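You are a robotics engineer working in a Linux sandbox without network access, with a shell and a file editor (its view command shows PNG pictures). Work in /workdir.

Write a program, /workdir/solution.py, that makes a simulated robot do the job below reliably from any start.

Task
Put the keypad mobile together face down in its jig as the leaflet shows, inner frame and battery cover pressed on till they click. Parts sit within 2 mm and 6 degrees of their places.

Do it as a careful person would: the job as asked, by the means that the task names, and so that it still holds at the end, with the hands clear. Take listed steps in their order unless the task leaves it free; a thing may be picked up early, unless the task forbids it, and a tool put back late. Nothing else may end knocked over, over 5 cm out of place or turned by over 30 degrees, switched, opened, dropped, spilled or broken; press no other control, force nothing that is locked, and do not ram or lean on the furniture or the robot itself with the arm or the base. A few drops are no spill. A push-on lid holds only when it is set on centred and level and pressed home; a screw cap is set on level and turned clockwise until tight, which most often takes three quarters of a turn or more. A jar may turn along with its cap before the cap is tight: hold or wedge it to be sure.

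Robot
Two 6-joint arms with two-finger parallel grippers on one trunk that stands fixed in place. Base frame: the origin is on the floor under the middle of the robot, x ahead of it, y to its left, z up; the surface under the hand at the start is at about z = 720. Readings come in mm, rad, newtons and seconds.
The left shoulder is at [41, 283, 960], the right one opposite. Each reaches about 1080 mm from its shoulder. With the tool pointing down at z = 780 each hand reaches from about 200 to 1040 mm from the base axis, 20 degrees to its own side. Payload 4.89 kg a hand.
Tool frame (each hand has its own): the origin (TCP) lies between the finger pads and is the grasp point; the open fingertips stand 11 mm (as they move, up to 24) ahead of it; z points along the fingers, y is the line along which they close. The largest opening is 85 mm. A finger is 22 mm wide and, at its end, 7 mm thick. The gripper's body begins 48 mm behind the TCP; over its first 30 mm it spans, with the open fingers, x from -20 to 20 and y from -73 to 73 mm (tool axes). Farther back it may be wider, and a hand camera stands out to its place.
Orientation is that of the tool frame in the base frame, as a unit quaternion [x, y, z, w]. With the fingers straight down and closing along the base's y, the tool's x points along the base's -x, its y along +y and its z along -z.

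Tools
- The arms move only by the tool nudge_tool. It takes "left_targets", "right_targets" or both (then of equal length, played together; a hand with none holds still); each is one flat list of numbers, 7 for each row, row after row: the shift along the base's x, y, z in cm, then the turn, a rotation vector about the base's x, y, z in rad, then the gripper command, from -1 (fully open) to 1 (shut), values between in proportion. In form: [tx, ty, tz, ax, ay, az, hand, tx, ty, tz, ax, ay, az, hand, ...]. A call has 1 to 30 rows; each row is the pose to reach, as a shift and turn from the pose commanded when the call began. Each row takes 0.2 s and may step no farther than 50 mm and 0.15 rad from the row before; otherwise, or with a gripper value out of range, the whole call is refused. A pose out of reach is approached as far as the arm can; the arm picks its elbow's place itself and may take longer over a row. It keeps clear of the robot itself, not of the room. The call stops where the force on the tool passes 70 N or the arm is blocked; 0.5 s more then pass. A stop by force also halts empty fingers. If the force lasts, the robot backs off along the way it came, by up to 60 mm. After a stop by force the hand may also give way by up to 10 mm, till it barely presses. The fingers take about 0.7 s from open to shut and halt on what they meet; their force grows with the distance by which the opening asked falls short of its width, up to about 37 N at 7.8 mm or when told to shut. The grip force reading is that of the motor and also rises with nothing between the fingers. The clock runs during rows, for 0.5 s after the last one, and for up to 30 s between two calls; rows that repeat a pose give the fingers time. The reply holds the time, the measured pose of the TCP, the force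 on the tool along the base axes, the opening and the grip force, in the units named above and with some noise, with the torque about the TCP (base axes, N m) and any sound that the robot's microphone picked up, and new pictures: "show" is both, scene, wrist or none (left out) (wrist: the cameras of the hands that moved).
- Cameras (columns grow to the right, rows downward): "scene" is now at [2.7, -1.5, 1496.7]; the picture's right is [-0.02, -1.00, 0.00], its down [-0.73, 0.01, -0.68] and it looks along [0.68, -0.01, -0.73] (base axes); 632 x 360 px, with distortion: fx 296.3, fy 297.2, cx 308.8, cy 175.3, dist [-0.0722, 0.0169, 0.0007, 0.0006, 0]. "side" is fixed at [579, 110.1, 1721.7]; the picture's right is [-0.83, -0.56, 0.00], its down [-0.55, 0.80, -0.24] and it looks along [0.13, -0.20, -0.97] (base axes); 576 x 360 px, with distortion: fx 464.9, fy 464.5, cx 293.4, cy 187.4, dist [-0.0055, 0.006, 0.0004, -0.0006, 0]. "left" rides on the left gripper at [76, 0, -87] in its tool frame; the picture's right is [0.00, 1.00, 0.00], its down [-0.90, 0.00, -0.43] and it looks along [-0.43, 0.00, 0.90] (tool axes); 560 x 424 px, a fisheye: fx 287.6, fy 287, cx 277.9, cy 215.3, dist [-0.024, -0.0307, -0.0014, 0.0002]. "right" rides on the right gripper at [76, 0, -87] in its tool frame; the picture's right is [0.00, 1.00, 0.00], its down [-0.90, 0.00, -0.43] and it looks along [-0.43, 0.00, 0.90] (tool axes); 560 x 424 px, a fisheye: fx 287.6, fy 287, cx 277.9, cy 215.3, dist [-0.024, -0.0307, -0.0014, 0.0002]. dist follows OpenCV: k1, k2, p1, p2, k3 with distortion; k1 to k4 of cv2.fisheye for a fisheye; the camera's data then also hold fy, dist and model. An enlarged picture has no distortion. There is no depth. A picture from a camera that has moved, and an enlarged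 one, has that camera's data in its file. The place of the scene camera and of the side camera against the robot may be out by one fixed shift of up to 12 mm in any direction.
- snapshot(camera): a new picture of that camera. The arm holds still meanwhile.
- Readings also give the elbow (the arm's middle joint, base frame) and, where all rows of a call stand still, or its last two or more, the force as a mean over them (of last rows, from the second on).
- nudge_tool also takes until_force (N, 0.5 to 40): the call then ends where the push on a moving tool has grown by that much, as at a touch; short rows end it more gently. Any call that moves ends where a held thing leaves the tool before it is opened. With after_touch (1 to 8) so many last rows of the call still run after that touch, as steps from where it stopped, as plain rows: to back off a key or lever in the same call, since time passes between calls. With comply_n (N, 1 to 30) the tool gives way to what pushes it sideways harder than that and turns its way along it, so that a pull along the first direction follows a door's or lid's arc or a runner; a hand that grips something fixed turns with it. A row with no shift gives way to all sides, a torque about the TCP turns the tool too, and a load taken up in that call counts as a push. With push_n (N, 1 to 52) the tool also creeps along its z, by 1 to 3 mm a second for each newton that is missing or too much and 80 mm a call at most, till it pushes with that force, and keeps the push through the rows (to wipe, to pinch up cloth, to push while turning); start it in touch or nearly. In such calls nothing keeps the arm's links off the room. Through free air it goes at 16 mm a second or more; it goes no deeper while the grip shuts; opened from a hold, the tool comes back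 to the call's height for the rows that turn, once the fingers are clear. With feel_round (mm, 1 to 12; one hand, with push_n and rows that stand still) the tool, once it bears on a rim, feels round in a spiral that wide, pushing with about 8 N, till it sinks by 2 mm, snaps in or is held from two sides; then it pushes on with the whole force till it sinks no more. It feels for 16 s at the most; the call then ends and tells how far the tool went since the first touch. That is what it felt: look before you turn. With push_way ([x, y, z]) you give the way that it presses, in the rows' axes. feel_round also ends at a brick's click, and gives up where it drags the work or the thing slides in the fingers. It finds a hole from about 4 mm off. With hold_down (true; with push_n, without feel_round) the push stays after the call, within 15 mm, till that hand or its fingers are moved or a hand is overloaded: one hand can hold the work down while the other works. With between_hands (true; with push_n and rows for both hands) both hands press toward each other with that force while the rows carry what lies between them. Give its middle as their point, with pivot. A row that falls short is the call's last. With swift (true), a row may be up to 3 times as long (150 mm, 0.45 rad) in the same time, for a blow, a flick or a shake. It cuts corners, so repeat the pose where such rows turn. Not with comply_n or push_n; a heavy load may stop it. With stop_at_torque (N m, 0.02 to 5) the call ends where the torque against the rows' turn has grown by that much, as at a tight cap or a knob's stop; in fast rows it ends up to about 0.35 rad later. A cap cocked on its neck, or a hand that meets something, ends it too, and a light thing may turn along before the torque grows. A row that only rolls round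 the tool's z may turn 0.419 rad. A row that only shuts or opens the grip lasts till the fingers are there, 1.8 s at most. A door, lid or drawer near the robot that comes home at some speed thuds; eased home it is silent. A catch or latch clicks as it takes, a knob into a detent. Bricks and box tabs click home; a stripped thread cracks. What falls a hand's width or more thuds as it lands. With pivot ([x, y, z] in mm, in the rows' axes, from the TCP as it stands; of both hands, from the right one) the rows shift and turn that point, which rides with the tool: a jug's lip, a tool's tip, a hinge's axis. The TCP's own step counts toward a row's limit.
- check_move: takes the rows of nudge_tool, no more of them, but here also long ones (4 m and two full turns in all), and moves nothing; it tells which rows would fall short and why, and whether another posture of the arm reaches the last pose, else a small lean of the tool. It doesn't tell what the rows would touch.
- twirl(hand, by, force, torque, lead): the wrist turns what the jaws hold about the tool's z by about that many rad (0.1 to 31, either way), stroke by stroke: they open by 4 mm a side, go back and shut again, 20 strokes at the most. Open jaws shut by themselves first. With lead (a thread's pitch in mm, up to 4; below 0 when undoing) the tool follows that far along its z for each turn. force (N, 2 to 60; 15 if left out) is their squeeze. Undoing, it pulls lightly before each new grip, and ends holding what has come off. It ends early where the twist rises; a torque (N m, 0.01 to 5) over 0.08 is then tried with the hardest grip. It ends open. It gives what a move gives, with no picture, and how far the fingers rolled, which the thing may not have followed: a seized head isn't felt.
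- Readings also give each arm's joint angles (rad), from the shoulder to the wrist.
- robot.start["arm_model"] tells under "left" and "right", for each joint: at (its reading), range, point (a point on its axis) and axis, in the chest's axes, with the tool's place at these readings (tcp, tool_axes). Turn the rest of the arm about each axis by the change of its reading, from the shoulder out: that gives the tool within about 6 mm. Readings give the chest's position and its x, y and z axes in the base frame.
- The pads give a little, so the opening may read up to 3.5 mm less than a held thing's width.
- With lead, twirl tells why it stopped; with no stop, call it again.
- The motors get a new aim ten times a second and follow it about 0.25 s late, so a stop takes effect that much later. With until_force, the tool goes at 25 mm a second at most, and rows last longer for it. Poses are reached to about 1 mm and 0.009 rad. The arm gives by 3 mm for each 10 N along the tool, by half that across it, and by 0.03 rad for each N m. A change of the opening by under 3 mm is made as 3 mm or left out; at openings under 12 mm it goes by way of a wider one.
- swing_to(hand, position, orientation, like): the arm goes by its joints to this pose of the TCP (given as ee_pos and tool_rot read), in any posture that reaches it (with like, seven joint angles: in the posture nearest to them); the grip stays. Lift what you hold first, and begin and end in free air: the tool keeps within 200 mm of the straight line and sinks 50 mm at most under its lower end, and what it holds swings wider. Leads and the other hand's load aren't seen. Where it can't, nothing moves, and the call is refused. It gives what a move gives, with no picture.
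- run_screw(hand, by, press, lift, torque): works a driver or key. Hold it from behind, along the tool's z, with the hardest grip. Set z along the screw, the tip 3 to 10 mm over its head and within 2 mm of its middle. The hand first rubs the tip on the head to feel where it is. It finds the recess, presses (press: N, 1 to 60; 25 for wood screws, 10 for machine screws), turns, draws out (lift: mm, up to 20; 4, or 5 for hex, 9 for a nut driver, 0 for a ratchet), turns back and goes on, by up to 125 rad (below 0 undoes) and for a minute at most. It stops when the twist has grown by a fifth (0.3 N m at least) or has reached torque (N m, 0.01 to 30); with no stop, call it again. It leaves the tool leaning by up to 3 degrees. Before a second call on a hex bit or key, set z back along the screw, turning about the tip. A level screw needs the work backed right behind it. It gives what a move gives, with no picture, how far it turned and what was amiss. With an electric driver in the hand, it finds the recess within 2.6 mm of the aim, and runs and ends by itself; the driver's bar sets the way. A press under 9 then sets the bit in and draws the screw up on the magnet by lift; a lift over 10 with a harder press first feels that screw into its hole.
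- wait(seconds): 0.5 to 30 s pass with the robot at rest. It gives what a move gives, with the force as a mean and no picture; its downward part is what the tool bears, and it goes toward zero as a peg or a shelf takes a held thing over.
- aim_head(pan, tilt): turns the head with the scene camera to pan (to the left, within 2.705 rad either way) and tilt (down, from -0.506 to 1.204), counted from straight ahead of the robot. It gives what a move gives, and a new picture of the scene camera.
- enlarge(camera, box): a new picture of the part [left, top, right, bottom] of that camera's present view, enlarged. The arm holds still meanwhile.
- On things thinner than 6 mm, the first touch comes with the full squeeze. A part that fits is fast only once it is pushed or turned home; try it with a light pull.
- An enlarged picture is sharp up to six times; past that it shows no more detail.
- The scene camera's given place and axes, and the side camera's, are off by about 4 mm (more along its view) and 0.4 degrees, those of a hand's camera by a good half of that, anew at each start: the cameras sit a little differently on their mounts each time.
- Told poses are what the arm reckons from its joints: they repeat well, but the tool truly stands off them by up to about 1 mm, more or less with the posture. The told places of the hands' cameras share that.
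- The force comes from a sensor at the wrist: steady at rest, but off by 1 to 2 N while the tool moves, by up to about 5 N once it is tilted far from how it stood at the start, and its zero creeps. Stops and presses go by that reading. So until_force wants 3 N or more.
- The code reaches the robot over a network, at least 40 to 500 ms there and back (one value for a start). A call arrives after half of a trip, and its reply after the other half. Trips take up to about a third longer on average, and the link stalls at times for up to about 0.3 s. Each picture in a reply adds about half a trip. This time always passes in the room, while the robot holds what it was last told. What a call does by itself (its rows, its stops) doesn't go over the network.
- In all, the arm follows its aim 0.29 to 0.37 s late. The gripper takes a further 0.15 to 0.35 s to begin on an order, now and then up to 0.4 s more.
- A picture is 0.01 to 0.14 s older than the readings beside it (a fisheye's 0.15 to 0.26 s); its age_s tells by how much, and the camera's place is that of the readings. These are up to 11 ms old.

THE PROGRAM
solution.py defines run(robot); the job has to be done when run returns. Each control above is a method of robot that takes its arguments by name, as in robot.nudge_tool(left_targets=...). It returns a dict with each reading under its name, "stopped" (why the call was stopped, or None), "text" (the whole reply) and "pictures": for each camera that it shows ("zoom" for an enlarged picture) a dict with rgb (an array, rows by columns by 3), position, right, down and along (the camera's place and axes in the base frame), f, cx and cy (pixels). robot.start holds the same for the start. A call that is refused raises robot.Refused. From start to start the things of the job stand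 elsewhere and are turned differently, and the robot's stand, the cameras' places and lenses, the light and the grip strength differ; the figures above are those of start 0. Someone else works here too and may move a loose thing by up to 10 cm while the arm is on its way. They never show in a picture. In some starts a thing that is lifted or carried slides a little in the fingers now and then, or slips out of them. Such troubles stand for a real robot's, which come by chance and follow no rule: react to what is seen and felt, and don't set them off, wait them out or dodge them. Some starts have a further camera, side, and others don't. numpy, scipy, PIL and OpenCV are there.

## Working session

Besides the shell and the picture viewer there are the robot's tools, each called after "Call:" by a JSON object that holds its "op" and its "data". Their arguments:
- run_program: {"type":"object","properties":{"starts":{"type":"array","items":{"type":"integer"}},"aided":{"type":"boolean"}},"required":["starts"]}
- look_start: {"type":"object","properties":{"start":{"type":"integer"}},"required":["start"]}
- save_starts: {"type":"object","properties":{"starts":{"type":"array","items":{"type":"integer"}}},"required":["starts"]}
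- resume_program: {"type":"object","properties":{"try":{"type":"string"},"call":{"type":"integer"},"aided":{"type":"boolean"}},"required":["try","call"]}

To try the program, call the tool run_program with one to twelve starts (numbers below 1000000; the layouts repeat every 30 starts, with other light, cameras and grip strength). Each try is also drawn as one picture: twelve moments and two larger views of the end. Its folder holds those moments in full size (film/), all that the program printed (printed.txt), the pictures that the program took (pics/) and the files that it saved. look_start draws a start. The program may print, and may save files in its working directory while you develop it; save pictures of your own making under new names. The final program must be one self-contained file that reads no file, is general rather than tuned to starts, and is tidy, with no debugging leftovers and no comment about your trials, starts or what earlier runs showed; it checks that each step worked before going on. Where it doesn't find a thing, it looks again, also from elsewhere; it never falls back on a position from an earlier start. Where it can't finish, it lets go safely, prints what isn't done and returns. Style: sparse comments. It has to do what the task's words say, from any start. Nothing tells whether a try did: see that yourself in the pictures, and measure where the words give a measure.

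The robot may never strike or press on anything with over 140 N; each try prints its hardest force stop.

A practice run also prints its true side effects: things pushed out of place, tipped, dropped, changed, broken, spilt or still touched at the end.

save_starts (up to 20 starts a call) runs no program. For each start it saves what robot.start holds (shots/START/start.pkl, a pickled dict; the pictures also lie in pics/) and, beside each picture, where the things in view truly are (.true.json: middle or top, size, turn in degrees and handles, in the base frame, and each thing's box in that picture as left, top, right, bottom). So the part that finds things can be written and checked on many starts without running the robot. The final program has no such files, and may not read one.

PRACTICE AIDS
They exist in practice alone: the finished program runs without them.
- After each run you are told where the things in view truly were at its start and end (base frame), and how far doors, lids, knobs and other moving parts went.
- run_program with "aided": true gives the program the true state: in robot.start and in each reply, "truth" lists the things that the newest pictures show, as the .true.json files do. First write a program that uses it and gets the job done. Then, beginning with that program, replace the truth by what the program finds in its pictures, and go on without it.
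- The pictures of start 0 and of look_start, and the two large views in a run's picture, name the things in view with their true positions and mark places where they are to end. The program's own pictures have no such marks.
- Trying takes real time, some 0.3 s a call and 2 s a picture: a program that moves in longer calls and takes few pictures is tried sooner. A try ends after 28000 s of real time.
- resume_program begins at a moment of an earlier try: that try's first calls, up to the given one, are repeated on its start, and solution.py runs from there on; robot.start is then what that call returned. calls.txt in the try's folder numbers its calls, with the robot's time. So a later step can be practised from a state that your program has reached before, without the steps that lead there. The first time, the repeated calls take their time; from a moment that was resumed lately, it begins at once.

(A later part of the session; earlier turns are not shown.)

```bash
cd /workdir; cat src/d_models.py src/e_arm.py
```

```text
# ---------------------------------------------------------------- the things

class Part:
    """A step of the leaflet. The part sits at x, z on `guide`, or on the jig.

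    The fingertips grip it `hold` over its underside, and its middle is `crown` high.
    `shape` is the one of its `looks` that it was last seen in.
    """

    def __init__(self, name, guide, x, z, hold, shape, crown=None, clicks=False, back=None):
        self.name, self.guide, self.hold, self.shape, self.clicks = name, guide, hold, shape, clicks
        self.crown = crown or shape.height
        self.place = Pose([x, 0, z])
        self.seat = guide.seat @ self.place if guide else self.place
        self.long = bool(shape.size[0] > 85)
        self.upright, self.looks = shape, [shape] + ([] if self.long else shape.fallen(back))

    @property
    def fallen(self):
        return self.shape is not self.upright

    @property
    def on_side(self):
        return self.shape.height > self.upright.height + 1

    def face_up(self, view, pose):
        return self.long or marks(self.upright, view, pose) > 0.45

    def tipped(self):
        """The upright shape's pose in the shape on its side, with the face towards -x."""
        about = turn(np.pi / 2 * (abs(self.shape.height - self.upright.size[0]) > 1))
        return Pose([self.upright.top / 2, 0, self.shape.height / 2], Rot.from_rotvec([0, -np.pi / 2, 0]) * about)


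# Every thing has x towards the phone's foot and z = 0 at its underside.
JIG = Shape([Patch('brown', 7.8, 160, 83.9, 4, foot=0)], np.pi,
            [(0, 80, 0, 42, 8), (0, 104, 0, 13, 6), (0, 69, 0, 19, 16), (48, 69, 0, 33, 16),
             (52, 69, 28, 33, 20.5), (64, 69, 16, 33, 20.5)])
BOARD_REST = Shape([Patch('black', 8, 110, 32)])
SHELL = Part('front shell', None, 0, 16, 0.5, Shape(
    [Patch('blue', 4.1, 128, 56, 6.8, foot=0.3), Patch('black', 1.5, 36, 30, 1, x=-25),
     Patch('table', 1.5, 42, 36, 2, x=23, weight=0.5)],
    blocks=[(0, 64, 0, 28, 1.5), (0, 3, 0, 20, 3.7), (47, 61, 0, 20, 3.7), (0, 48, 19, 22, 3.7),
            (59.5, 64, 14, 22.5, 10), (50, 60, 19.5, 27, 10)]), crown=3.7)
BOARD = Part('main board', SHELL, 0, 6.8, -3.0, Shape(
    [Patch('green', 1.6, 120, 44, 1.5, foot=0), Patch('silver', 3, 28, 30, x=-36, y=-1),
     Patch('silver', 3, 18, 14, x=-6.5, y=-9)] + [Patch('gold', 2.2, 5, 3, x=53.5, y=y) for y in (-6, 0, 6)]))
FRAME = Part('inner frame', SHELL, 0, 4.5, 1.5, Shape(
    [Patch('grey', 7.2, 128, 56, 6.5, foot=0)]
    + [Patch('grey', 8, lx, ly, x=x) for x, lx, ly in
       ((-54.5, 11, 22), (-40, 14, 14), (-22, 18, 32), (-3.5, 15, None), (32, 54, 46))]
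    + [Patch('gold', 7.2, 2.7, x=55, y=y, weight=2) for y in (-6, 0, 6)],
    blocks=[(0, 64, 0, 28, 7.2), (0, 61, 0, 20, 9.3)]), clicks=True)
STEPS = [
    SHELL,
    Part('earpiece', SHELL, -54.4, 1.5, 1.2, Shape(
        [Patch('red', 5, 9, 18, 1, foot=0)] + [Patch('gold', 5, 2.5, y=y, weight=2) for y in (-5, 5)], np.pi)),
    Part('charging socket', SHELL, 55, 1.5, 1.2, Shape(
        [Patch('silver', 5, 10, 14, 1, foot=0), Patch('gold', 5, 4, 10, weight=2)], np.pi)),
    Part('display', SHELL, -25, 1.5, 1.0, Shape(
        [Patch('white', 4.5, 42, 36, 1, foot=0), Patch('silver', 4.5, 38, 32, 1, weight=0.2),
         Patch('amber', 4.5, 16, 18, 1, x=13, weight=2)]), crown=5.2,
         back=[Patch('white', 4.5, 42, 36, 1, foot=0), Patch('black', 4.5, 38, 32, 1)]),
    Part('keypad', SHELL, 23, 0.7, 2.7, Shape(
        [Patch('pale', 6.7, 46, 40, 1, foot=1.5), Patch('dark', 6.7, 6, 34, 1, x=-18)]
        + [Patch('dark', 6.7, 3.25, x=x, y=y) for x in (-8.2, 0, 8.2, 16.4) for y in (-11.55, 0, 11.55)]), crown=5.9,
         back=[Patch('pale', 4.7, 46, 40, 1, foot=0), Patch('dark', 6.7, 40, 34, 2, foot=4.7)]),
    BOARD,
    FRAME,
    Part('camera', FRAME, -40, 7.2, 1.4, Shape(
        [Patch('black', 5.5, 12, 12, 1, foot=0), Patch('silver', 5.5, 9), Patch('navy', 5.5, 6)], np.pi / 2)),
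    Part('vibration motor', FRAME, -3.5, 7.2, 1.4, Shape(
        [Patch('brass', 5.5, 13, foot=0), Patch('black', 5.5, 8)], 0.01)),
    Part('torch lamp', FRAME, -54.5, 7.2, 1.4, Shape(
        [Patch('yellow', 5.5, 9, 20, 1, foot=0)] + [Patch('white', 5.5, 5.6, y=y) for y in (-5, 5)], np.pi)),
    Part('ringer', FRAME, -22, 7.2, 1.4, Shape(
        [Patch('orange', 5.5, 16, 30, 2, foot=0), Patch('pale', 5.5, 12, 25)], np.pi)),
    Part('battery', FRAME, 32, 7.2, 1.4, Shape(
        [Patch('black', 5.5, 52, 44, 1.5, foot=0), Patch('white', 5.5, 47, 39), Patch('red', 5.5, 8, 40, x=22)]
        + [Patch('gold', 5.5, 4, 4, x=24, y=y) for y in (-6, 0, 6)])),
    Part('battery cover', FRAME, 0, 7.2, 1.5, Shape(
        [Patch('blue', 7, 128, 56, 6, foot=0), Patch('white', 7, 6, 17, 2.5, x=-55, weight=2),
         Patch('silver', 7, 11.8, x=-40.5, weight=2), Patch('black', 7, 6.8, x=-40.5, weight=2)]), clicks=True),
]


# ---------------------------------------------------------------- the arms

DOWN = Rot.from_quat([0, 1, 0, 0])
FULL_STRETCH = 811.0


def pointing_down(yaw, lean=0.0):
    """The camera lies on the side that faces away from `yaw`; a lean above zero raises it."""
    return turn(yaw) * Rot.from_rotvec([0, lean, 0]) * DOWN


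def heading(r):
    y = r.apply([0, 1, 0])
    return np.arctan2(-y[0], y[1])


def tip(width):
    """How far the fingertips stand ahead of the TCP."""
    return np.interp(width, [0, 12, 22.4, 30.4, 36.5, 44.5, 56.4, 62.3, 70.5, 85.1],
                     [24.6, 25, 24.9, 24.2, 23.7, 22.5, 20.5, 19.1, 16.9, 11.5])


def hand_boxes(tool, width):
    half, end = width / 2, tip(width)
    boxes = [Box(tool, [-22, -75, -90], [22, 75, -46])]
    for s in (-1, 1):
        for x, y, z in [(12.5, (half - 1.5, half + 15), (end - 40, end + 1)), (21, (half - 3, 75), (-60, end - 28))]:
            low, high = sorted(s * np.array(y))
            boxes.append(Box(tool, [-x, low, z[0]], [x, high, z[1]]))
    return boxes


class Arm:
    def __init__(self, robot, side):
        self.robot, self.side = robot, side
        self.mirror = np.array([1, -1 if side == 'left' else 1, 1])
        self.base = np.array(robot.start['arm_model'][side]['point'][0]) + robot.start['chest position']
        self.rest = Pose([380, -520 * self.mirror[1], 1000], DOWN)
        self.shift, self.clicks, self.grasp = np.zeros(3), 0, None
        self.read(robot.start)
        self.aim, self.command = self.tool, -1.0
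        self.lens = dict(robot.start['pictures'][side])
        self.camera = self.tool.inv() @ View(self.lens).told
        self.mount = Pose([0, 0, 0])

    def read(self, reply):
        self.tool = Pose(reply[f'{self.side}_ee_pos'] + self.shift, Rot.from_quat(reply[f'{self.side}_tool_rot']))
        self.width = reply[f'{self.side}_width']
        self.clicks += bool(re.search(r'heard:.*(snap|click)', reply['text']))
        return reply

    def rebase(self, shift):
        """Shifts all that this arm tells, so that both arms agree."""
        self.shift = self.shift + shift
        self.base, self.tool, self.aim = self.base + shift, self.tool.moved(shift), self.aim.moved(shift)

    def posture(self, pose):
        """How far the arm stretches for a pose, the angle of its last joint, and the height of its wrist."""
        x, _, z = pose.r.as_matrix().T * self.mirror
        wrist = (pose.p - self.base) * self.mirror - 242 * z
        pan = np.arctan2(wrist[1], wrist[0]) - np.arcsin(134 / max(np.hypot(*wrist[:2]), 135))
        out = np.array([np.cos(pan), np.sin(pan), 0])
        lean = np.arctan2(z @ out, -z[2])
        link = out * np.cos(lean) + UP * np.sin(lean)
        elbow_to = wrist - 100 * link
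        return (np.hypot(elbow_to @ out, elbow_to[2]), np.arctan2(x @ np.cross(link, z), -x @ link),
                self.base[2] + elbow_to[2])

    def reaches(self, pose, spare=0.0):
        stretch, roll, wrist = self.posture(pose)
        return 250 < stretch < FULL_STRETCH - spare and abs(roll) < 3.0 - spare / 50 and wrist > TABLE + 85

    def serves(self, pose):
        return self.reaches(pose, 2) and self.reaches(pose.moved(20 * UP))

    def within_reach(self, pose):
        inward = (self.base - pose.p + 242 * pose.r.apply(UP)) * [1, 1, 0]
        inward /= np.linalg.norm(inward)
        for _ in range(6):
            excess = self.posture(pose)[0] - FULL_STRETCH
            if excess > 0:
                pose = pose.moved((excess + 0.5) * inward)
        return pose

    def path(self, goal, step):
        """Poses from here to the goal; the wrist turns the way round that its joint allows."""
        start = self.aim
        short = wrap(heading(goal.r) - heading(start.r))
        rest = (start.r.inv() * turn(-short) * goal.r).as_rotvec()
        for swing in (short, short - np.copysign(2 * np.pi, short)):
            n = int(np.ceil(max(np.linalg.norm(goal.p - start.p) / step,
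                                (abs(swing) + np.linalg.norm(rest)) / 0.13, 1)))
            while True:
                poses = [self.within_reach(Pose(start.p + t * (goal.p - start.p),
                                                turn(t * swing) * start.r * Rot.from_rotvec(t * rest)))
                         for t in np.arange(1, n + 1) / n]
                if np.linalg.norm(np.diff([start.p] + [q.p for q in poses], axis=0), axis=1).max() < 48 or n > 200:
                    break
                n *= 2
            if np.abs(np.diff([self.posture(q)[1] for q in [start] + poses])).max() < 1:
                break
        return poses

    def rows(self, poses, **options):
        flat = []
        for pose in poses:
            flat += [*(pose.p - self.aim.p) / 10, *(pose.r * self.aim.r.inv()).as_rotvec(), self.command]
        reply = self.read(self.robot.nudge_tool(**{f'{self.side}_targets': [float(v) for v in flat]}, **options))
        self.aim = poses[-1]
        off = self.tool.p - self.aim.p
        if np.linalg.norm(off[:2]) > 2 or (self.tool.r * self.aim.r.inv()).magnitude() > 0.02:
            self.aim = self.tool
        elif reply['stopped'] or abs(off[2]) > 1:
            self.aim = self.aim.moved(off * UP)
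        stopped = reply['stopped'] or ''
        if self.grasp and 'left the tool' in stopped:
            raise Slip(f'the {self.grasp.part.name} slipped out of the fingers')
        return stopped

    def go(self, goal, width=None, step=35.0, hold=1, **options):
        """Moves to a pose. With `until_force` it tells whether the hand met something."""
        if width is not None:
            self.command = float(np.clip(1 - 2 * width / 85, -1, 1))
        for _ in range(4):
            poses = self.path(goal, step)
            poses, stopped = poses + poses[-1:] * hold, ''
            while poses and not stopped:
                count = 30 if (poses[:30][-1].r * self.aim.r.inv()).magnitude() < 0.5 else 22
                poses, stopped = poses[count:], self.rows(poses[:count], **options)
            if 'left the tool' not in stopped:
                break
        if stopped and 'until_force' not in options:
            raise Trouble(f'the {self.side} arm was stopped ({stopped})')
        return bool(stopped)

    def settle(self, goal, close=0.55):
        """Goes to a pose and makes up for what the readings show to be left."""
        self.go(goal)
        for _ in range(5):
            off = goal.p - self.tool.p
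            wrong = (off < -close) | (off > [close, close, close + 0.2])
            if not wrong.any():
                break
            self.go(self.aim.moved(0.7 * off * wrong))

    def jaws(self, width):
        self.go(self.aim, width, hold=2)

    def touch(self, depth, force=3.0):
        return self.go(self.aim.moved(-depth * UP), step=1.0, hold=0, until_force=force)

    def rub(self, force, yaw, shift=0.0):
        """Bears down and moves to and fro, so that a part on the rim of its pocket drops in."""
        ways = turn(yaw).apply([[x, y, 0] for x, y in ((0, 0), (2, 0), (-2, 0), (0, 0), (0, 1.5), (0, -1.5), (0, 0))])
        poses = [self.aim.moved(shift + way) for way in ways for _ in range(3)]
        self.rows([self.aim] * 2 + poses, push_n=force, push_way=[0, 0, -1])

    def lift(self, height):
        self.go(self.aim.moved(height * UP), step=10)

    def floor(self):
        """The height of the fingertips' lowest edge."""
        return self.tool.p[2] + low_corner(self.tool.r, self.width)[2]

    def in_sight(self, points):
        view = View(self.lens, covers=hand_boxes(self.tool, self.width))
        view.pose = self.tool @ self.camera
        return points[view.sees(points, view.project(points))]

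    def look(self, points):
        """An enlarged picture that holds these points."""
        pixels = View(self.lens).project(points, self.tool @ self.camera)
        size = np.array(self.lens['rgb'].shape[1::-1]) - 1.0
        low, high = np.clip(pixels.min(0) - 8, 0, size - 40), np.clip(pixels.max(0) + 8, 40, size)
        reply = self.robot.enlarge(camera=self.side, box=[*map(float, low), *map(float, high)])
        view = View(reply['pictures']['zoom'])
        self.tool = Pose(self.tool.p, view.told.r * self.camera.r.inv())
        view.told = self.tool @ self.camera
        view.pose = view.told @ self.mount
        view.covers = hand_boxes(self.tool, self.width)
        return view
```

```bash
cd /workdir; cat src/f_bench.py src/g_grasp.py
```

```text
# ---------------------------------------------------------------- the bench

def disc(radius):
    return cv2.getStructuringElement(cv2.MORPH_ELLIPSE, (2 * int(radius) + 1,) * 2)


class Bench:
    """Where things lie, where the table is bare, and where bulky things stand."""
    MIDDLE, HALF, SCALE = np.array([770.0, 0.0]), np.array([450.0, 560.0]), 0.5

    def __init__(self):
        self.jig = self.board_rest = self.room = self.bulky = None
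        self.loose, self.fitted = {}, []
        self.last_seen, self.not_at = {}, {part: [] for part in STEPS}

    def cells(self, points):
        index = np.rint((np.atleast_2d(points)[:, :2] - self.MIDDLE + self.HALF) * self.SCALE).astype(int)
        return np.clip(index, 0, (2 * self.HALF * self.SCALE).astype(int))

    def at(self, chart, points):
        column, row = self.cells(points).T
        return chart[row, column]

    def paint(self, chart, boxes):
        for box in boxes:
            cv2.fillConvexPoly(chart, cv2.convexHull(self.cells(box.corners()).astype(np.int32)), 0)
        return chart

    def seat(self, part):
        return self.jig @ part.seat

    def top(self):
        """The height of the jig with all that is in it."""
        return TABLE + max([JIG.height] + [part.seat.p[2] + part.shape.height for part in self.fitted])

    def phone(self):
        return Box(self.jig, [-70, -34, 0], [70, 34, self.top() - TABLE])

    def over_jig(self, point, margin=0.0):
        return JIG.box(self.jig, margin).gap(point, 2) < 0

    def misfit(self, part, pose):
        """A pose as seen from the part's seat."""
        off = self.seat(part).inv() @ pose
        return off.turned(wrap(off.yaw, part.shape.period) - off.yaw)

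    def obstacles(self, part, margin):
        boxes = JIG.solids(self.jig, margin / 2)
        for other in self.fitted:
            boxes += other.shape.solids(self.seat(other), margin / 2)
        if self.board_rest:
            boxes.append(BOARD_REST.box(self.board_rest, margin * (part is not BOARD)))
        return boxes + [other.shape.box(pose, margin) for other, pose in self.loose.items() if other is not part]

    def can_lie(self, part, shape, pose):
        """Whether something would bear a part in that pose, and nothing else is in its place."""
        boxes, middle = self.obstacles(part, 0), pose.apply(2.5 * UP)
        under = [box.pose.p[2] + box.high[2] for box in boxes if box.gap(middle, 2) < shape.size.max() / 2 + 3]
        return TABLE - 2 < pose.p[2] < max(under + [TABLE + 4]) + 4 and all(box.gap(middle) > -1 for box in boxes)

    def hollow(self, part):
        """The middle of the shell's wide pocket that a small part has fallen into, if it has."""
        x, y, z = self.seat(SHELL).inv().apply(self.loose[part].p)
        if part.guide is SHELL and part.shape.size.max() < 25 and abs(x) < 46 and abs(y) < 20 and -2 < z < 3.2:
            return self.seat(SHELL) @ Pose([np.copysign(25, x), 0, z])

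    def record(self, part, pose):
        self.loose[part] = pose
        self.last_seen.pop(part, None)

    def lose(self, part, near):
        self.loose.pop(part, None)
        self.last_seen[part] = near

    def find_jig(self, views):
        plan = Plan(views, Pose([*self.MIDDLE, TABLE + JIG.top]), self.HALF, 0.35)
        found = plan.search(JIG, yaw_range(JIG, 0.35, 0.6) - np.pi / 2, signed=True)
        return found[0][1] if found and found[0][0] > 0.55 else None

    def chart(self, views, sought=None):
        """Finds the loose parts in views of the whole bench, the clearest first. One that is sought may have fallen over."""
        plan = Plan(views, Pose([*self.MIDDLE, TABLE + 2]), self.HALF, self.SCALE)
        calm = cv2.erode(((plan.contrast < 0.035) & plan.seen).astype(np.uint8), disc(3))
        _, labels, stats, _ = cv2.connectedComponentsWithStats(calm, connectivity=4)
        wide = stats[:, 4] > (150 * self.SCALE)**2
        wide[0] = False
        bare = cv2.dilate(wide[labels].astype(np.uint8), disc(4))
        found = [(score * max(view.likeness(shape, pose) for view in views) * (1 if shape is part.upright else 0.7), part, shape, pose)
                 for part in STEPS if part not in self.fitted for shape in (part.looks if part is sought else [part.upright])
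                 for score, pose in self.candidates(shape, views, bare)]
        self.loose = {}
        for score, part, shape, pose in sorted(found, key=lambda f: -f[0]):
            taken = [JIG.box(self.jig)] + [other.shape.box(at) for other, at in self.loose.items()]
            if (part not in self.loose and score > 0.22 and all(box.gap(pose.p, 2) > 1 for box in taken)
                    and all(np.linalg.norm((pose.p - point)[:2]) > 8 for point in self.not_at[part])):
                part.shape = shape
                self.record(part, pose)
                if score < 0.4 or part is sought:
                    self.last_seen[part] = pose.p
                note('  charted', part.name, score, pose)
        unknown = self.paint(1 - bare, self.obstacles(None, 12) + [JIG.box(self.jig, 15)])
        self.room = cv2.distanceTransform(1 - unknown, cv2.DIST_L2, 5) / self.SCALE
        bulky = cv2.morphologyEx(unknown, cv2.MORPH_OPEN, disc(22 * self.SCALE)) * plan.seen
        self.bulky = (cv2.distanceTransform(bulky, cv2.DIST_L2, 5)
                      - cv2.distanceTransform(1 - bulky, cv2.DIST_L2, 5)) / self.SCALE

    def candidates(self, shape, views, bare):
        scale = 1.0 if shape.size.max() < 25 else 0.65 if shape.size.max() < 60 else 0.5
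        z = TABLE + shape.top + BOARD_REST.top * (shape is BOARD.shape)
        plan = Plan(views, Pose([*self.MIDDLE, z]), [340, 480], scale)
        points = plan.points(*np.indices(plan.seen.shape).reshape(2, -1))
        near_bare = self.at(cv2.dilate(bare, disc((shape.size.min() / 2 + 30) * self.SCALE)), points)
        return plan.search(shape, yaw_range(shape, scale), near_bare.reshape(plan.seen.shape) > 0, 6, signed=True)

    def room_for(self, part):
        """A map of how far the table is bare round each place, but for this part."""
        free = self.paint(np.ones(self.room.shape, np.uint8), self.obstacles(part, 0))
        return np.minimum(self.room, cv2.distanceTransform(free, cv2.DIST_L2, 5) / self.SCALE)

    def way_out(self, part):
        """Where on its edge and by how much to push a part clear of other things, or the board back on its rest."""
        pose, room, boxes, options = self.loose[part], self.room_for(part), self.obstacles(part, 2), []
        points = pose.apply(part.shape.points)
        for k in range(4):
            side = turn(k * np.pi / 2).apply([1, 0, 0])
            edge, way = pose.apply(side * part.shape.size[k % 2] / 2), -turn(pose.yaw).apply(side)
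            finger = Pose(edge, turn(pose.yaw + k * np.pi / 2)).apply(list(product((5, 12, 19), (-11, 0, 11), [1])))
            blocked = 100 * any(box.gap(finger).min() < 0 for box in boxes)
            for length in (15, 30, 50, 75):
                lack = [t * np.maximum(18 - self.at(room, points + t * length * way), 0).mean() for t in (0.3, 0.6, 1, 1)]
                options.append((blocked + length / 30 + sum(lack), edge, length * way))
            if part is BOARD and self.board_rest and k % 2 and pose.tilt > 0.1:
                back = (self.board_rest.p - pose.p) @ way
                if 5 < back < 35 and self.board_rest.inv().apply(pose.p)[0]**2 < 40**2:
                    options.append((blocked, edge, back * way))
        return min(options, key=lambda option: option[0])[1:]

    def free_places(self, part):
        """Bare places with room for a part and the fingers, those just before the jig first."""
        room = self.room_for(part)
        points = self.jig.p + np.array(list(product(range(-200, 1, 10), range(-250, 251, 10), [0])))
        wanted = (np.linalg.norm(part.shape.size) / 2 if part else 0) + 25
        cost = (np.linalg.norm(points - self.jig.p + [110, 0, 0], axis=1)
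                + 20 * np.maximum(wanted - self.at(room, points), 0)
                + 2 * np.maximum(self.at(self.bulky, points) + 110, 0))
        return points[np.argsort(cost)[:30]]

    def block(self, point):
        """Marks a place that turned out not to be bare."""
        cv2.circle(self.room, tuple(map(int, self.cells(point)[0])), int(40 * self.SCALE), 0, -1)


# ---------------------------------------------------------------- grasps

def low_corner(r, width):
    """From the TCP to the lowest edge of the fingertips."""
    return r.apply([np.copysign(11, -r.apply([1, 0, 0])[2]), 0, tip(width)])


def hand_points(width):
    half, end = width / 2, tip(width)
    rim = [(x, 0) for x in np.linspace(-11, 11, 7)] + [(x, z) for x in (-11, 11) for z in (4, 8, 14, 22, 30)]
    fingers = [(x, half + y, end - z) for x, z in rim for y in (0, 3.7, 7.5)]
    fingers += [(x, half + y, end - z) for x in (-8, 0, 8) for y, z in ((11, 8), (15, 15), (16, 28))]
    body = [(x, y, z) for x in (-18, 18) for y, z in ((half + 22, end - 40), (min(73, half + 45), -45))]
    body += [(x, y, z) for x in (-40, 60, 98) for y in (0, 25) for z in (-72, -105)]
    body += [(x, y, z) for x, y in ((-45, 0), (0, 45), (45, 0)) for z in (-105, -160, -240)]
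    points = np.array(fingers + body)
    return np.vstack([points, points * [1, -1, 1]])


class Grasp:
    """A hold on a part. The hand is turned by `quarter` right angles against it, leans by `lean`
    and is shifted from its middle by `shift`. Where it can't reach otherwise, it grips `skew` askew.
    A `direct` grasp suits the part's seat too."""

    def __init__(self, part, arm, direct, hold, quarter, lean, shift, skew):
        self.part, self.arm, self.direct, self.hold = part, arm, direct, hold
        self.quarter, self.lean, self.shift, self.skew = quarter, lean, shift, skew
        self.width = part.shape.size[1 - quarter % 2]
        self.span = (self.width + 11 * abs(np.sin(skew))) / np.cos(skew)
        self.opening = min(85.0, self.span + 9 + 12 * abs(skew))
        # Jaws that stop just short of the thin board's width can't flip it if they ride over its edge.
        self.closed = self.width - (2.5 if part is BOARD else 8)
        self.cost = (np.degrees(abs(lean)) * (1.5 if direct and not part.long else 0.7)
                     + 0.25 * abs(shift) + 3 * np.degrees(abs(skew)))
        self.kind = (part, arm, quarter)

    def tool(self, pose):
        r = pointing_down(self.quarter * np.pi / 2 + self.skew, self.lean)
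        corner = low_corner(r, self.span - 2)
        slope = max(abs(np.tan(self.lean)), 1e-6)
        depth = 0.6 * (self.part.shape.top - self.hold)
        inward = (r.apply([0, 0, tip(self.span - 2)]) - corner) * [1, 1, 0]
        middle = inward / np.linalg.norm(inward) * (min(depth / slope, 22) - depth * slope) / 2
        anchor = turn(self.quarter * np.pi / 2).apply([self.shift, 0, self.hold])
        return pose @ Pose(anchor - middle - corner, r)

    def bite(self):
        """How deep the part's side reaches into the pads if it lies a little off its place."""
        shape, along = self.part.shape, turn(self.quarter * np.pi / 2).apply([1, 0, 0])
        flat = np.linspace(-1, 1, 21) * shape.patches[0].core[self.quarter % 2]
        edges = [self.tool(ORIGIN).inv().apply((flat[:, None] + off) * along + shape.top * UP) for off in (-1, 1)]
        return min(np.minimum(10 - abs(edge[:, 0]), tip(self.width) - edge[:, 2]).max() for edge in edges)

    def rolled(self, pose, lean):
        """The hand's pose at another lean, with the part turned over on the spot."""
        tool, corners = self.tool(pose), self.part.shape.box(pose).corners()
        roll = Rot.from_rotvec((lean - self.lean) * tool.r.apply([0, 1, 0]))
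        move = Pose(corners.mean(0) - roll.apply(corners.mean(0)), roll)
        tool = move @ tool
        lowest = min(*move.apply(corners)[:, 2], tool.p[2] + low_corner(tool.r, self.width)[2])
        return tool.moved((pose.p[2] - lowest) * UP)

    def holds(self):
        return (self.width + self.closed) / 2 < self.arm.width < self.span + 2

    def free(self, along, across):
        """Two values, for the way along the pads and the closing line, in the part's axes."""
        return (across, along) if self.quarter % 2 else (along, across)

    def seats(self, seat):
        """Of the poses in the seat that look alike, those that leave the closing line across the phone."""
        period = self.part.shape.period
        return [seat.turned(k * np.pi / 2) for k in range(4)
                if (k + self.quarter) % 2 == 0 and (period < 2 or k * np.pi / 2 % period < 0.01)]


def clash(tool, opening, boxes, bench):
    """A cost for how deep the hand would stand in other things."""
    points = tool.apply(hand_points(opening))
    depth = max(0, -min(box.gap(points).min() for box in boxes))
    height = points[:, 2] - TABLE
    inside = bench.at(bench.bulky, points) + 6 - np.where(height > 82, 0.3 * height, 0)
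    return 20 * depth + 3 * max(0, inside.max())


def grasps(part, arms, direct, hold):
    turns = [0, 2] if part.long or (direct and part.shape.period > 2) else range(4)
    steepest = 46 if part.long else 12 if direct else 38
    # The thin board comes off a bare top only in the corners of the pads.
    flattest = 16 if part is BOARD and hold >= 0 else 0
    ways = [(hold, lean, 0) for lean in range(-46, 47, 2) if flattest <= abs(lean) <= steepest]
    if part.long and not flattest:
        ways += [(hold - 1.5 * (hold < 0), lean, skew) for lean in (-46, 46) for skew in range(-32, 33, 4) if skew]
    reach = 30 if part.long else max(part.shape.size.min() / 2 - 10, 7.5)
    options = [Grasp(part, arm, direct, depth, quarter, np.radians(lean), shift, np.radians(skew))
               for arm, (depth, lean, skew), quarter, shift in product(arms, ways, turns, np.linspace(-reach, reach, 5))]
    return sorted(options, key=lambda grasp: grasp.cost)
```

```bash
cd /workdir; cat src/h_job.py
```

```text
# ---------------------------------------------------------------- looking round

TRAVEL = TABLE + 130


class Scout:
    """Moves the empty hands, one at a time, and finds things with their cameras."""

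    def __init__(self, robot):
        self.arms = [Arm(robot, side) for side in ('left', 'right')]
        self.bench = Bench()
        self.working = None
        self.asides = cycle([0, 70, -70])

    def rise(self, arm):
        if arm.aim.p[2] < TRAVEL:
            arm.go(Pose([*arm.aim.p[:2], TRAVEL], arm.aim.r), hold=0)

    def park(self, arm):
        self.rise(arm)
        arm.go(arm.rest, 85, hold=0)

    def travel(self, arm, goal, width):
        """Goes over all things and comes down gently; tells whether the hand got there."""
        if self.working is not arm:
            for other in self.arms:
                if other is not arm:
                    self.park(other)
            self.working = arm
        if np.linalg.norm((goal.p - arm.aim.p)[:2]) > 15 or (goal.r * arm.aim.r.inv()).magnitude() > 0.2:
            self.rise(arm)
            arm.go(Pose([*goal.p[:2], max(goal.p[2], TRAVEL)], goal.r), width, hold=0)
        return not arm.go(goal, width, **{'until_force': 10} if goal.p[2] < TRAVEL else {})

    def overview(self):
        """Views of the whole bench, each time from other places."""
        views, aside = [], next(self.asides)
        for arm in self.arms:
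            y = (aside - 200) * arm.mirror[1]
            for x, lean, near, far in ((605, 0, 430, 790), (870, -0.12, 740, 1120)):
                self.travel(arm, Pose([x + aside / 2, y, 1000], pointing_down(0, lean)), 85)
                corners = [[a + aside / 2, y + b, TABLE] for a, half in ((near, 150), (far, 250)) for b in (-half, half)]
                views.append((arm, arm.look(corners)))
        return views

    def calibrate(self, arm):
        jig = self.bench.jig
        middle = arm.within_reach(Pose([*jig.p[:2], TRAVEL], DOWN)).p
        for extra in (0.0, 0.4, -0.4):
            views = []
            for yaw, aside in ((-1.9, 0), (0, 0), (0, 80), (1.9, 0)):
                self.travel(arm, Pose(middle - aside * arm.mirror * [0.2, 1, 0], pointing_down(yaw + extra)), 85)
                views.append(arm.look(JIG.box(jig, 8).corners()))
            seen, mount, support = calibrate(views, jig)
            note('calibrated', seen, mount.p, support)
            if support > 0.75:
                arm.mount = mount
                return seen
        raise Trouble(f'the {arm.side} camera does not show the jig clearly')

    def gauge(self, arm, jig):
        """Sets the camera's height on the hand: the table must be seen where it is felt."""
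        for _ in range(6):
            starts = [Pose(place + (tip(0) + 13) * UP, DOWN) for place in self.bench.free_places(None)]
            start = next((pose for pose in starts if arm.reaches(pose.moved(30 * UP))), starts[0])
            if self.travel(arm, start, 0) and arm.touch(19) and abs(arm.floor() - TABLE) < 2.5:
                lift = arm.floor() - jig.p[2]
                note('gauge', arm.floor(), lift)
                arm.mount = arm.mount.moved(arm.camera.r.inv().apply(-lift * UP))
                return jig.moved(lift * UP)
            self.bench.block(start.p)
        raise Trouble('no bare table within reach')

    def prepare(self):
        bench = self.bench
        for _ in range(3):
            views = self.overview()
            bench.jig = bench.find_jig([view for _, view in views])
            if bench.jig:
                break
        else:
            raise Trouble('the jig is not to be seen')
        jigs = {arm: self.calibrate(arm) for arm in self.arms[::-1]}
        bench.jig = Pose([*np.mean([jig.p[:2] for jig in jigs.values()], 0), TABLE], turn(jigs[self.working].yaw))
        for arm, view in views:
            view.pose = (view.told @ arm.mount).moved(bench.jig.p - jigs[arm].p)
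        bench.chart([view for _, view in views])
        if BOARD in bench.loose:
            bench.board_rest = bench.loose[BOARD].level(TABLE)
        for arm in self.arms:
            arm.rebase(bench.jig.p - self.gauge(arm, jigs[arm]).p)

    def nearest_arm(self, point):
        return min(self.arms, key=lambda arm: np.linalg.norm(arm.base - point) - 40 * (arm is self.working))

    def examine(self, part, near):
        """Looks at a place from two sides; tells whether the part lies there, in whatever way."""
        bench, arm, views, found = self.bench, self.nearest_arm(near.p), [], []
        middle = arm.within_reach(Pose([*near.p[:2], TRAVEL - 20], DOWN)).p
        for yaw in (-1.2, 1.2):
            self.travel(arm, Pose(middle, pointing_down(yaw)), 85)
            views.append(arm.look(part.upright.box(near, 25).corners()))
        for shape in part.looks:
            pose, match = locate(shape, views, near)
            note('examined', part.name, part.looks.index(shape), pose, match, 'like', *[view.likeness(shape, pose) for view in views], 'marks', *[marks(part.upright, view, pose) for view in views], bench.can_lie(part, shape, pose))
            if not bench.can_lie(part, shape, pose):
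                continue
            level = pose.p[2] < TABLE + 1.6 and pose.tilt < 0.2
            pose = pose.level(TABLE) if level else pose
            if shape is not part.upright:
                match *= min(1, 0.5 + max(view.likeness(shape, pose) for view in views))
                found.append((match - 0.1 * (not level), shape, pose))
            elif match > 0.62 and any(part.face_up(view, pose) for view in views):
                found.append((match, shape, pose))
                break
        match, shape, pose = max(found, key=lambda f: f[0], default=(0, None, None))
        if match > 0.62:
            part.shape = shape
            bench.record(part, pose)
        return match > 0.62

    def search(self, part, point):
        """Looks for a part round a point, on the table and on the jig."""
        bench, arm, found, tried = self.bench, self.nearest_arm(point), [], []
        self.travel(arm, Pose([point[0] + 30, point[1], TABLE + 240], pointing_down(0, -0.12 * (point[0] > 850))), 85)
        view = arm.look([[point[0] + a, point[1] + b, TABLE] for a in (-140, 140) for b in (-140, 140)])
        for shape in part.looks:
            def odds(pose):
                return min(1, 0.4 + 1.2 * view.likeness(shape, pose)) * (1 if bench.can_lie(part, shape, pose) else 0.6)

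            found += [spot(shape, view, Pose([*point[:2], TABLE + z]), 120, np.pi, 2.0, 0.03, odds)
                      for z in [0, BOARD_REST.top][:1 + (part is BOARD)]]
            if bench.over_jig(point, 100):
                found += [spot(shape, view, bench.jig.level(z), (90, 50), np.pi, 4.0, 0.1, odds)
                          for z in (TABLE + JIG.top, bench.seat(part).p[2] + 2)]
        for pose, match in sorted(found, key=lambda f: np.linalg.norm((f[0].p - point)[:2]) / 600 - f[1]):
            if match > 0.35 and len(tried) < 3 and all(np.linalg.norm(pose.p - other) > 8 for other in tried):
                if self.examine(part, pose):
                    return
                tried.append(pose.p)
        bench.not_at[part].append(point)

    def find(self, part):
        bench = self.bench
        for again in range(8):
            if part in bench.last_seen:
                bench.loose.pop(part, None)
                self.search(part, bench.last_seen.pop(part))
            if part in bench.loose:
                return
            if again in (1, 5):
                bench.lose(part, bench.jig.p)
                bench.not_at[part].clear()
            elif again < 7:
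                bench.chart([view for _, view in self.overview()], part)
        raise Lost(f'the {part.name} is not to be seen')

    def sight(self, arm, part, cover):
        """Measures the jig and the part's guide. Returns the part's seat and the view."""
        bench = self.bench
        view = arm.look(np.vstack([arm.in_sight(bench.jig.apply(JIG.points)), cover.corners()]))
        jig, match = spot(JIG, view.past([cover, bench.phone()]), bench.jig, 1.5, 0.005, 0.3, 0.002)
        if match < 0.4:
            raise Trouble('the jig is not seen in its place')
        if not part.guide:
            return jig @ part.seat, view
        later = bench.fitted[bench.fitted.index(part.guide) + 1:]
        covers = [cover] + [other.shape.box(jig @ other.seat, 0.8) for other in later]
        guide, support, _, _ = fit(part.guide.shape, [view.past(covers)], jig @ part.guide.seat,
                                   [0.3, 0.3, 0.2, 0.002, 0.002, 0.004], (0.8, 0.5, 0.3))
        note('  guide', ((jig @ part.guide.seat).inv() @ guide), support)
        return (guide if support > 0.5 else jig @ part.guide.seat) @ part.place, view
```

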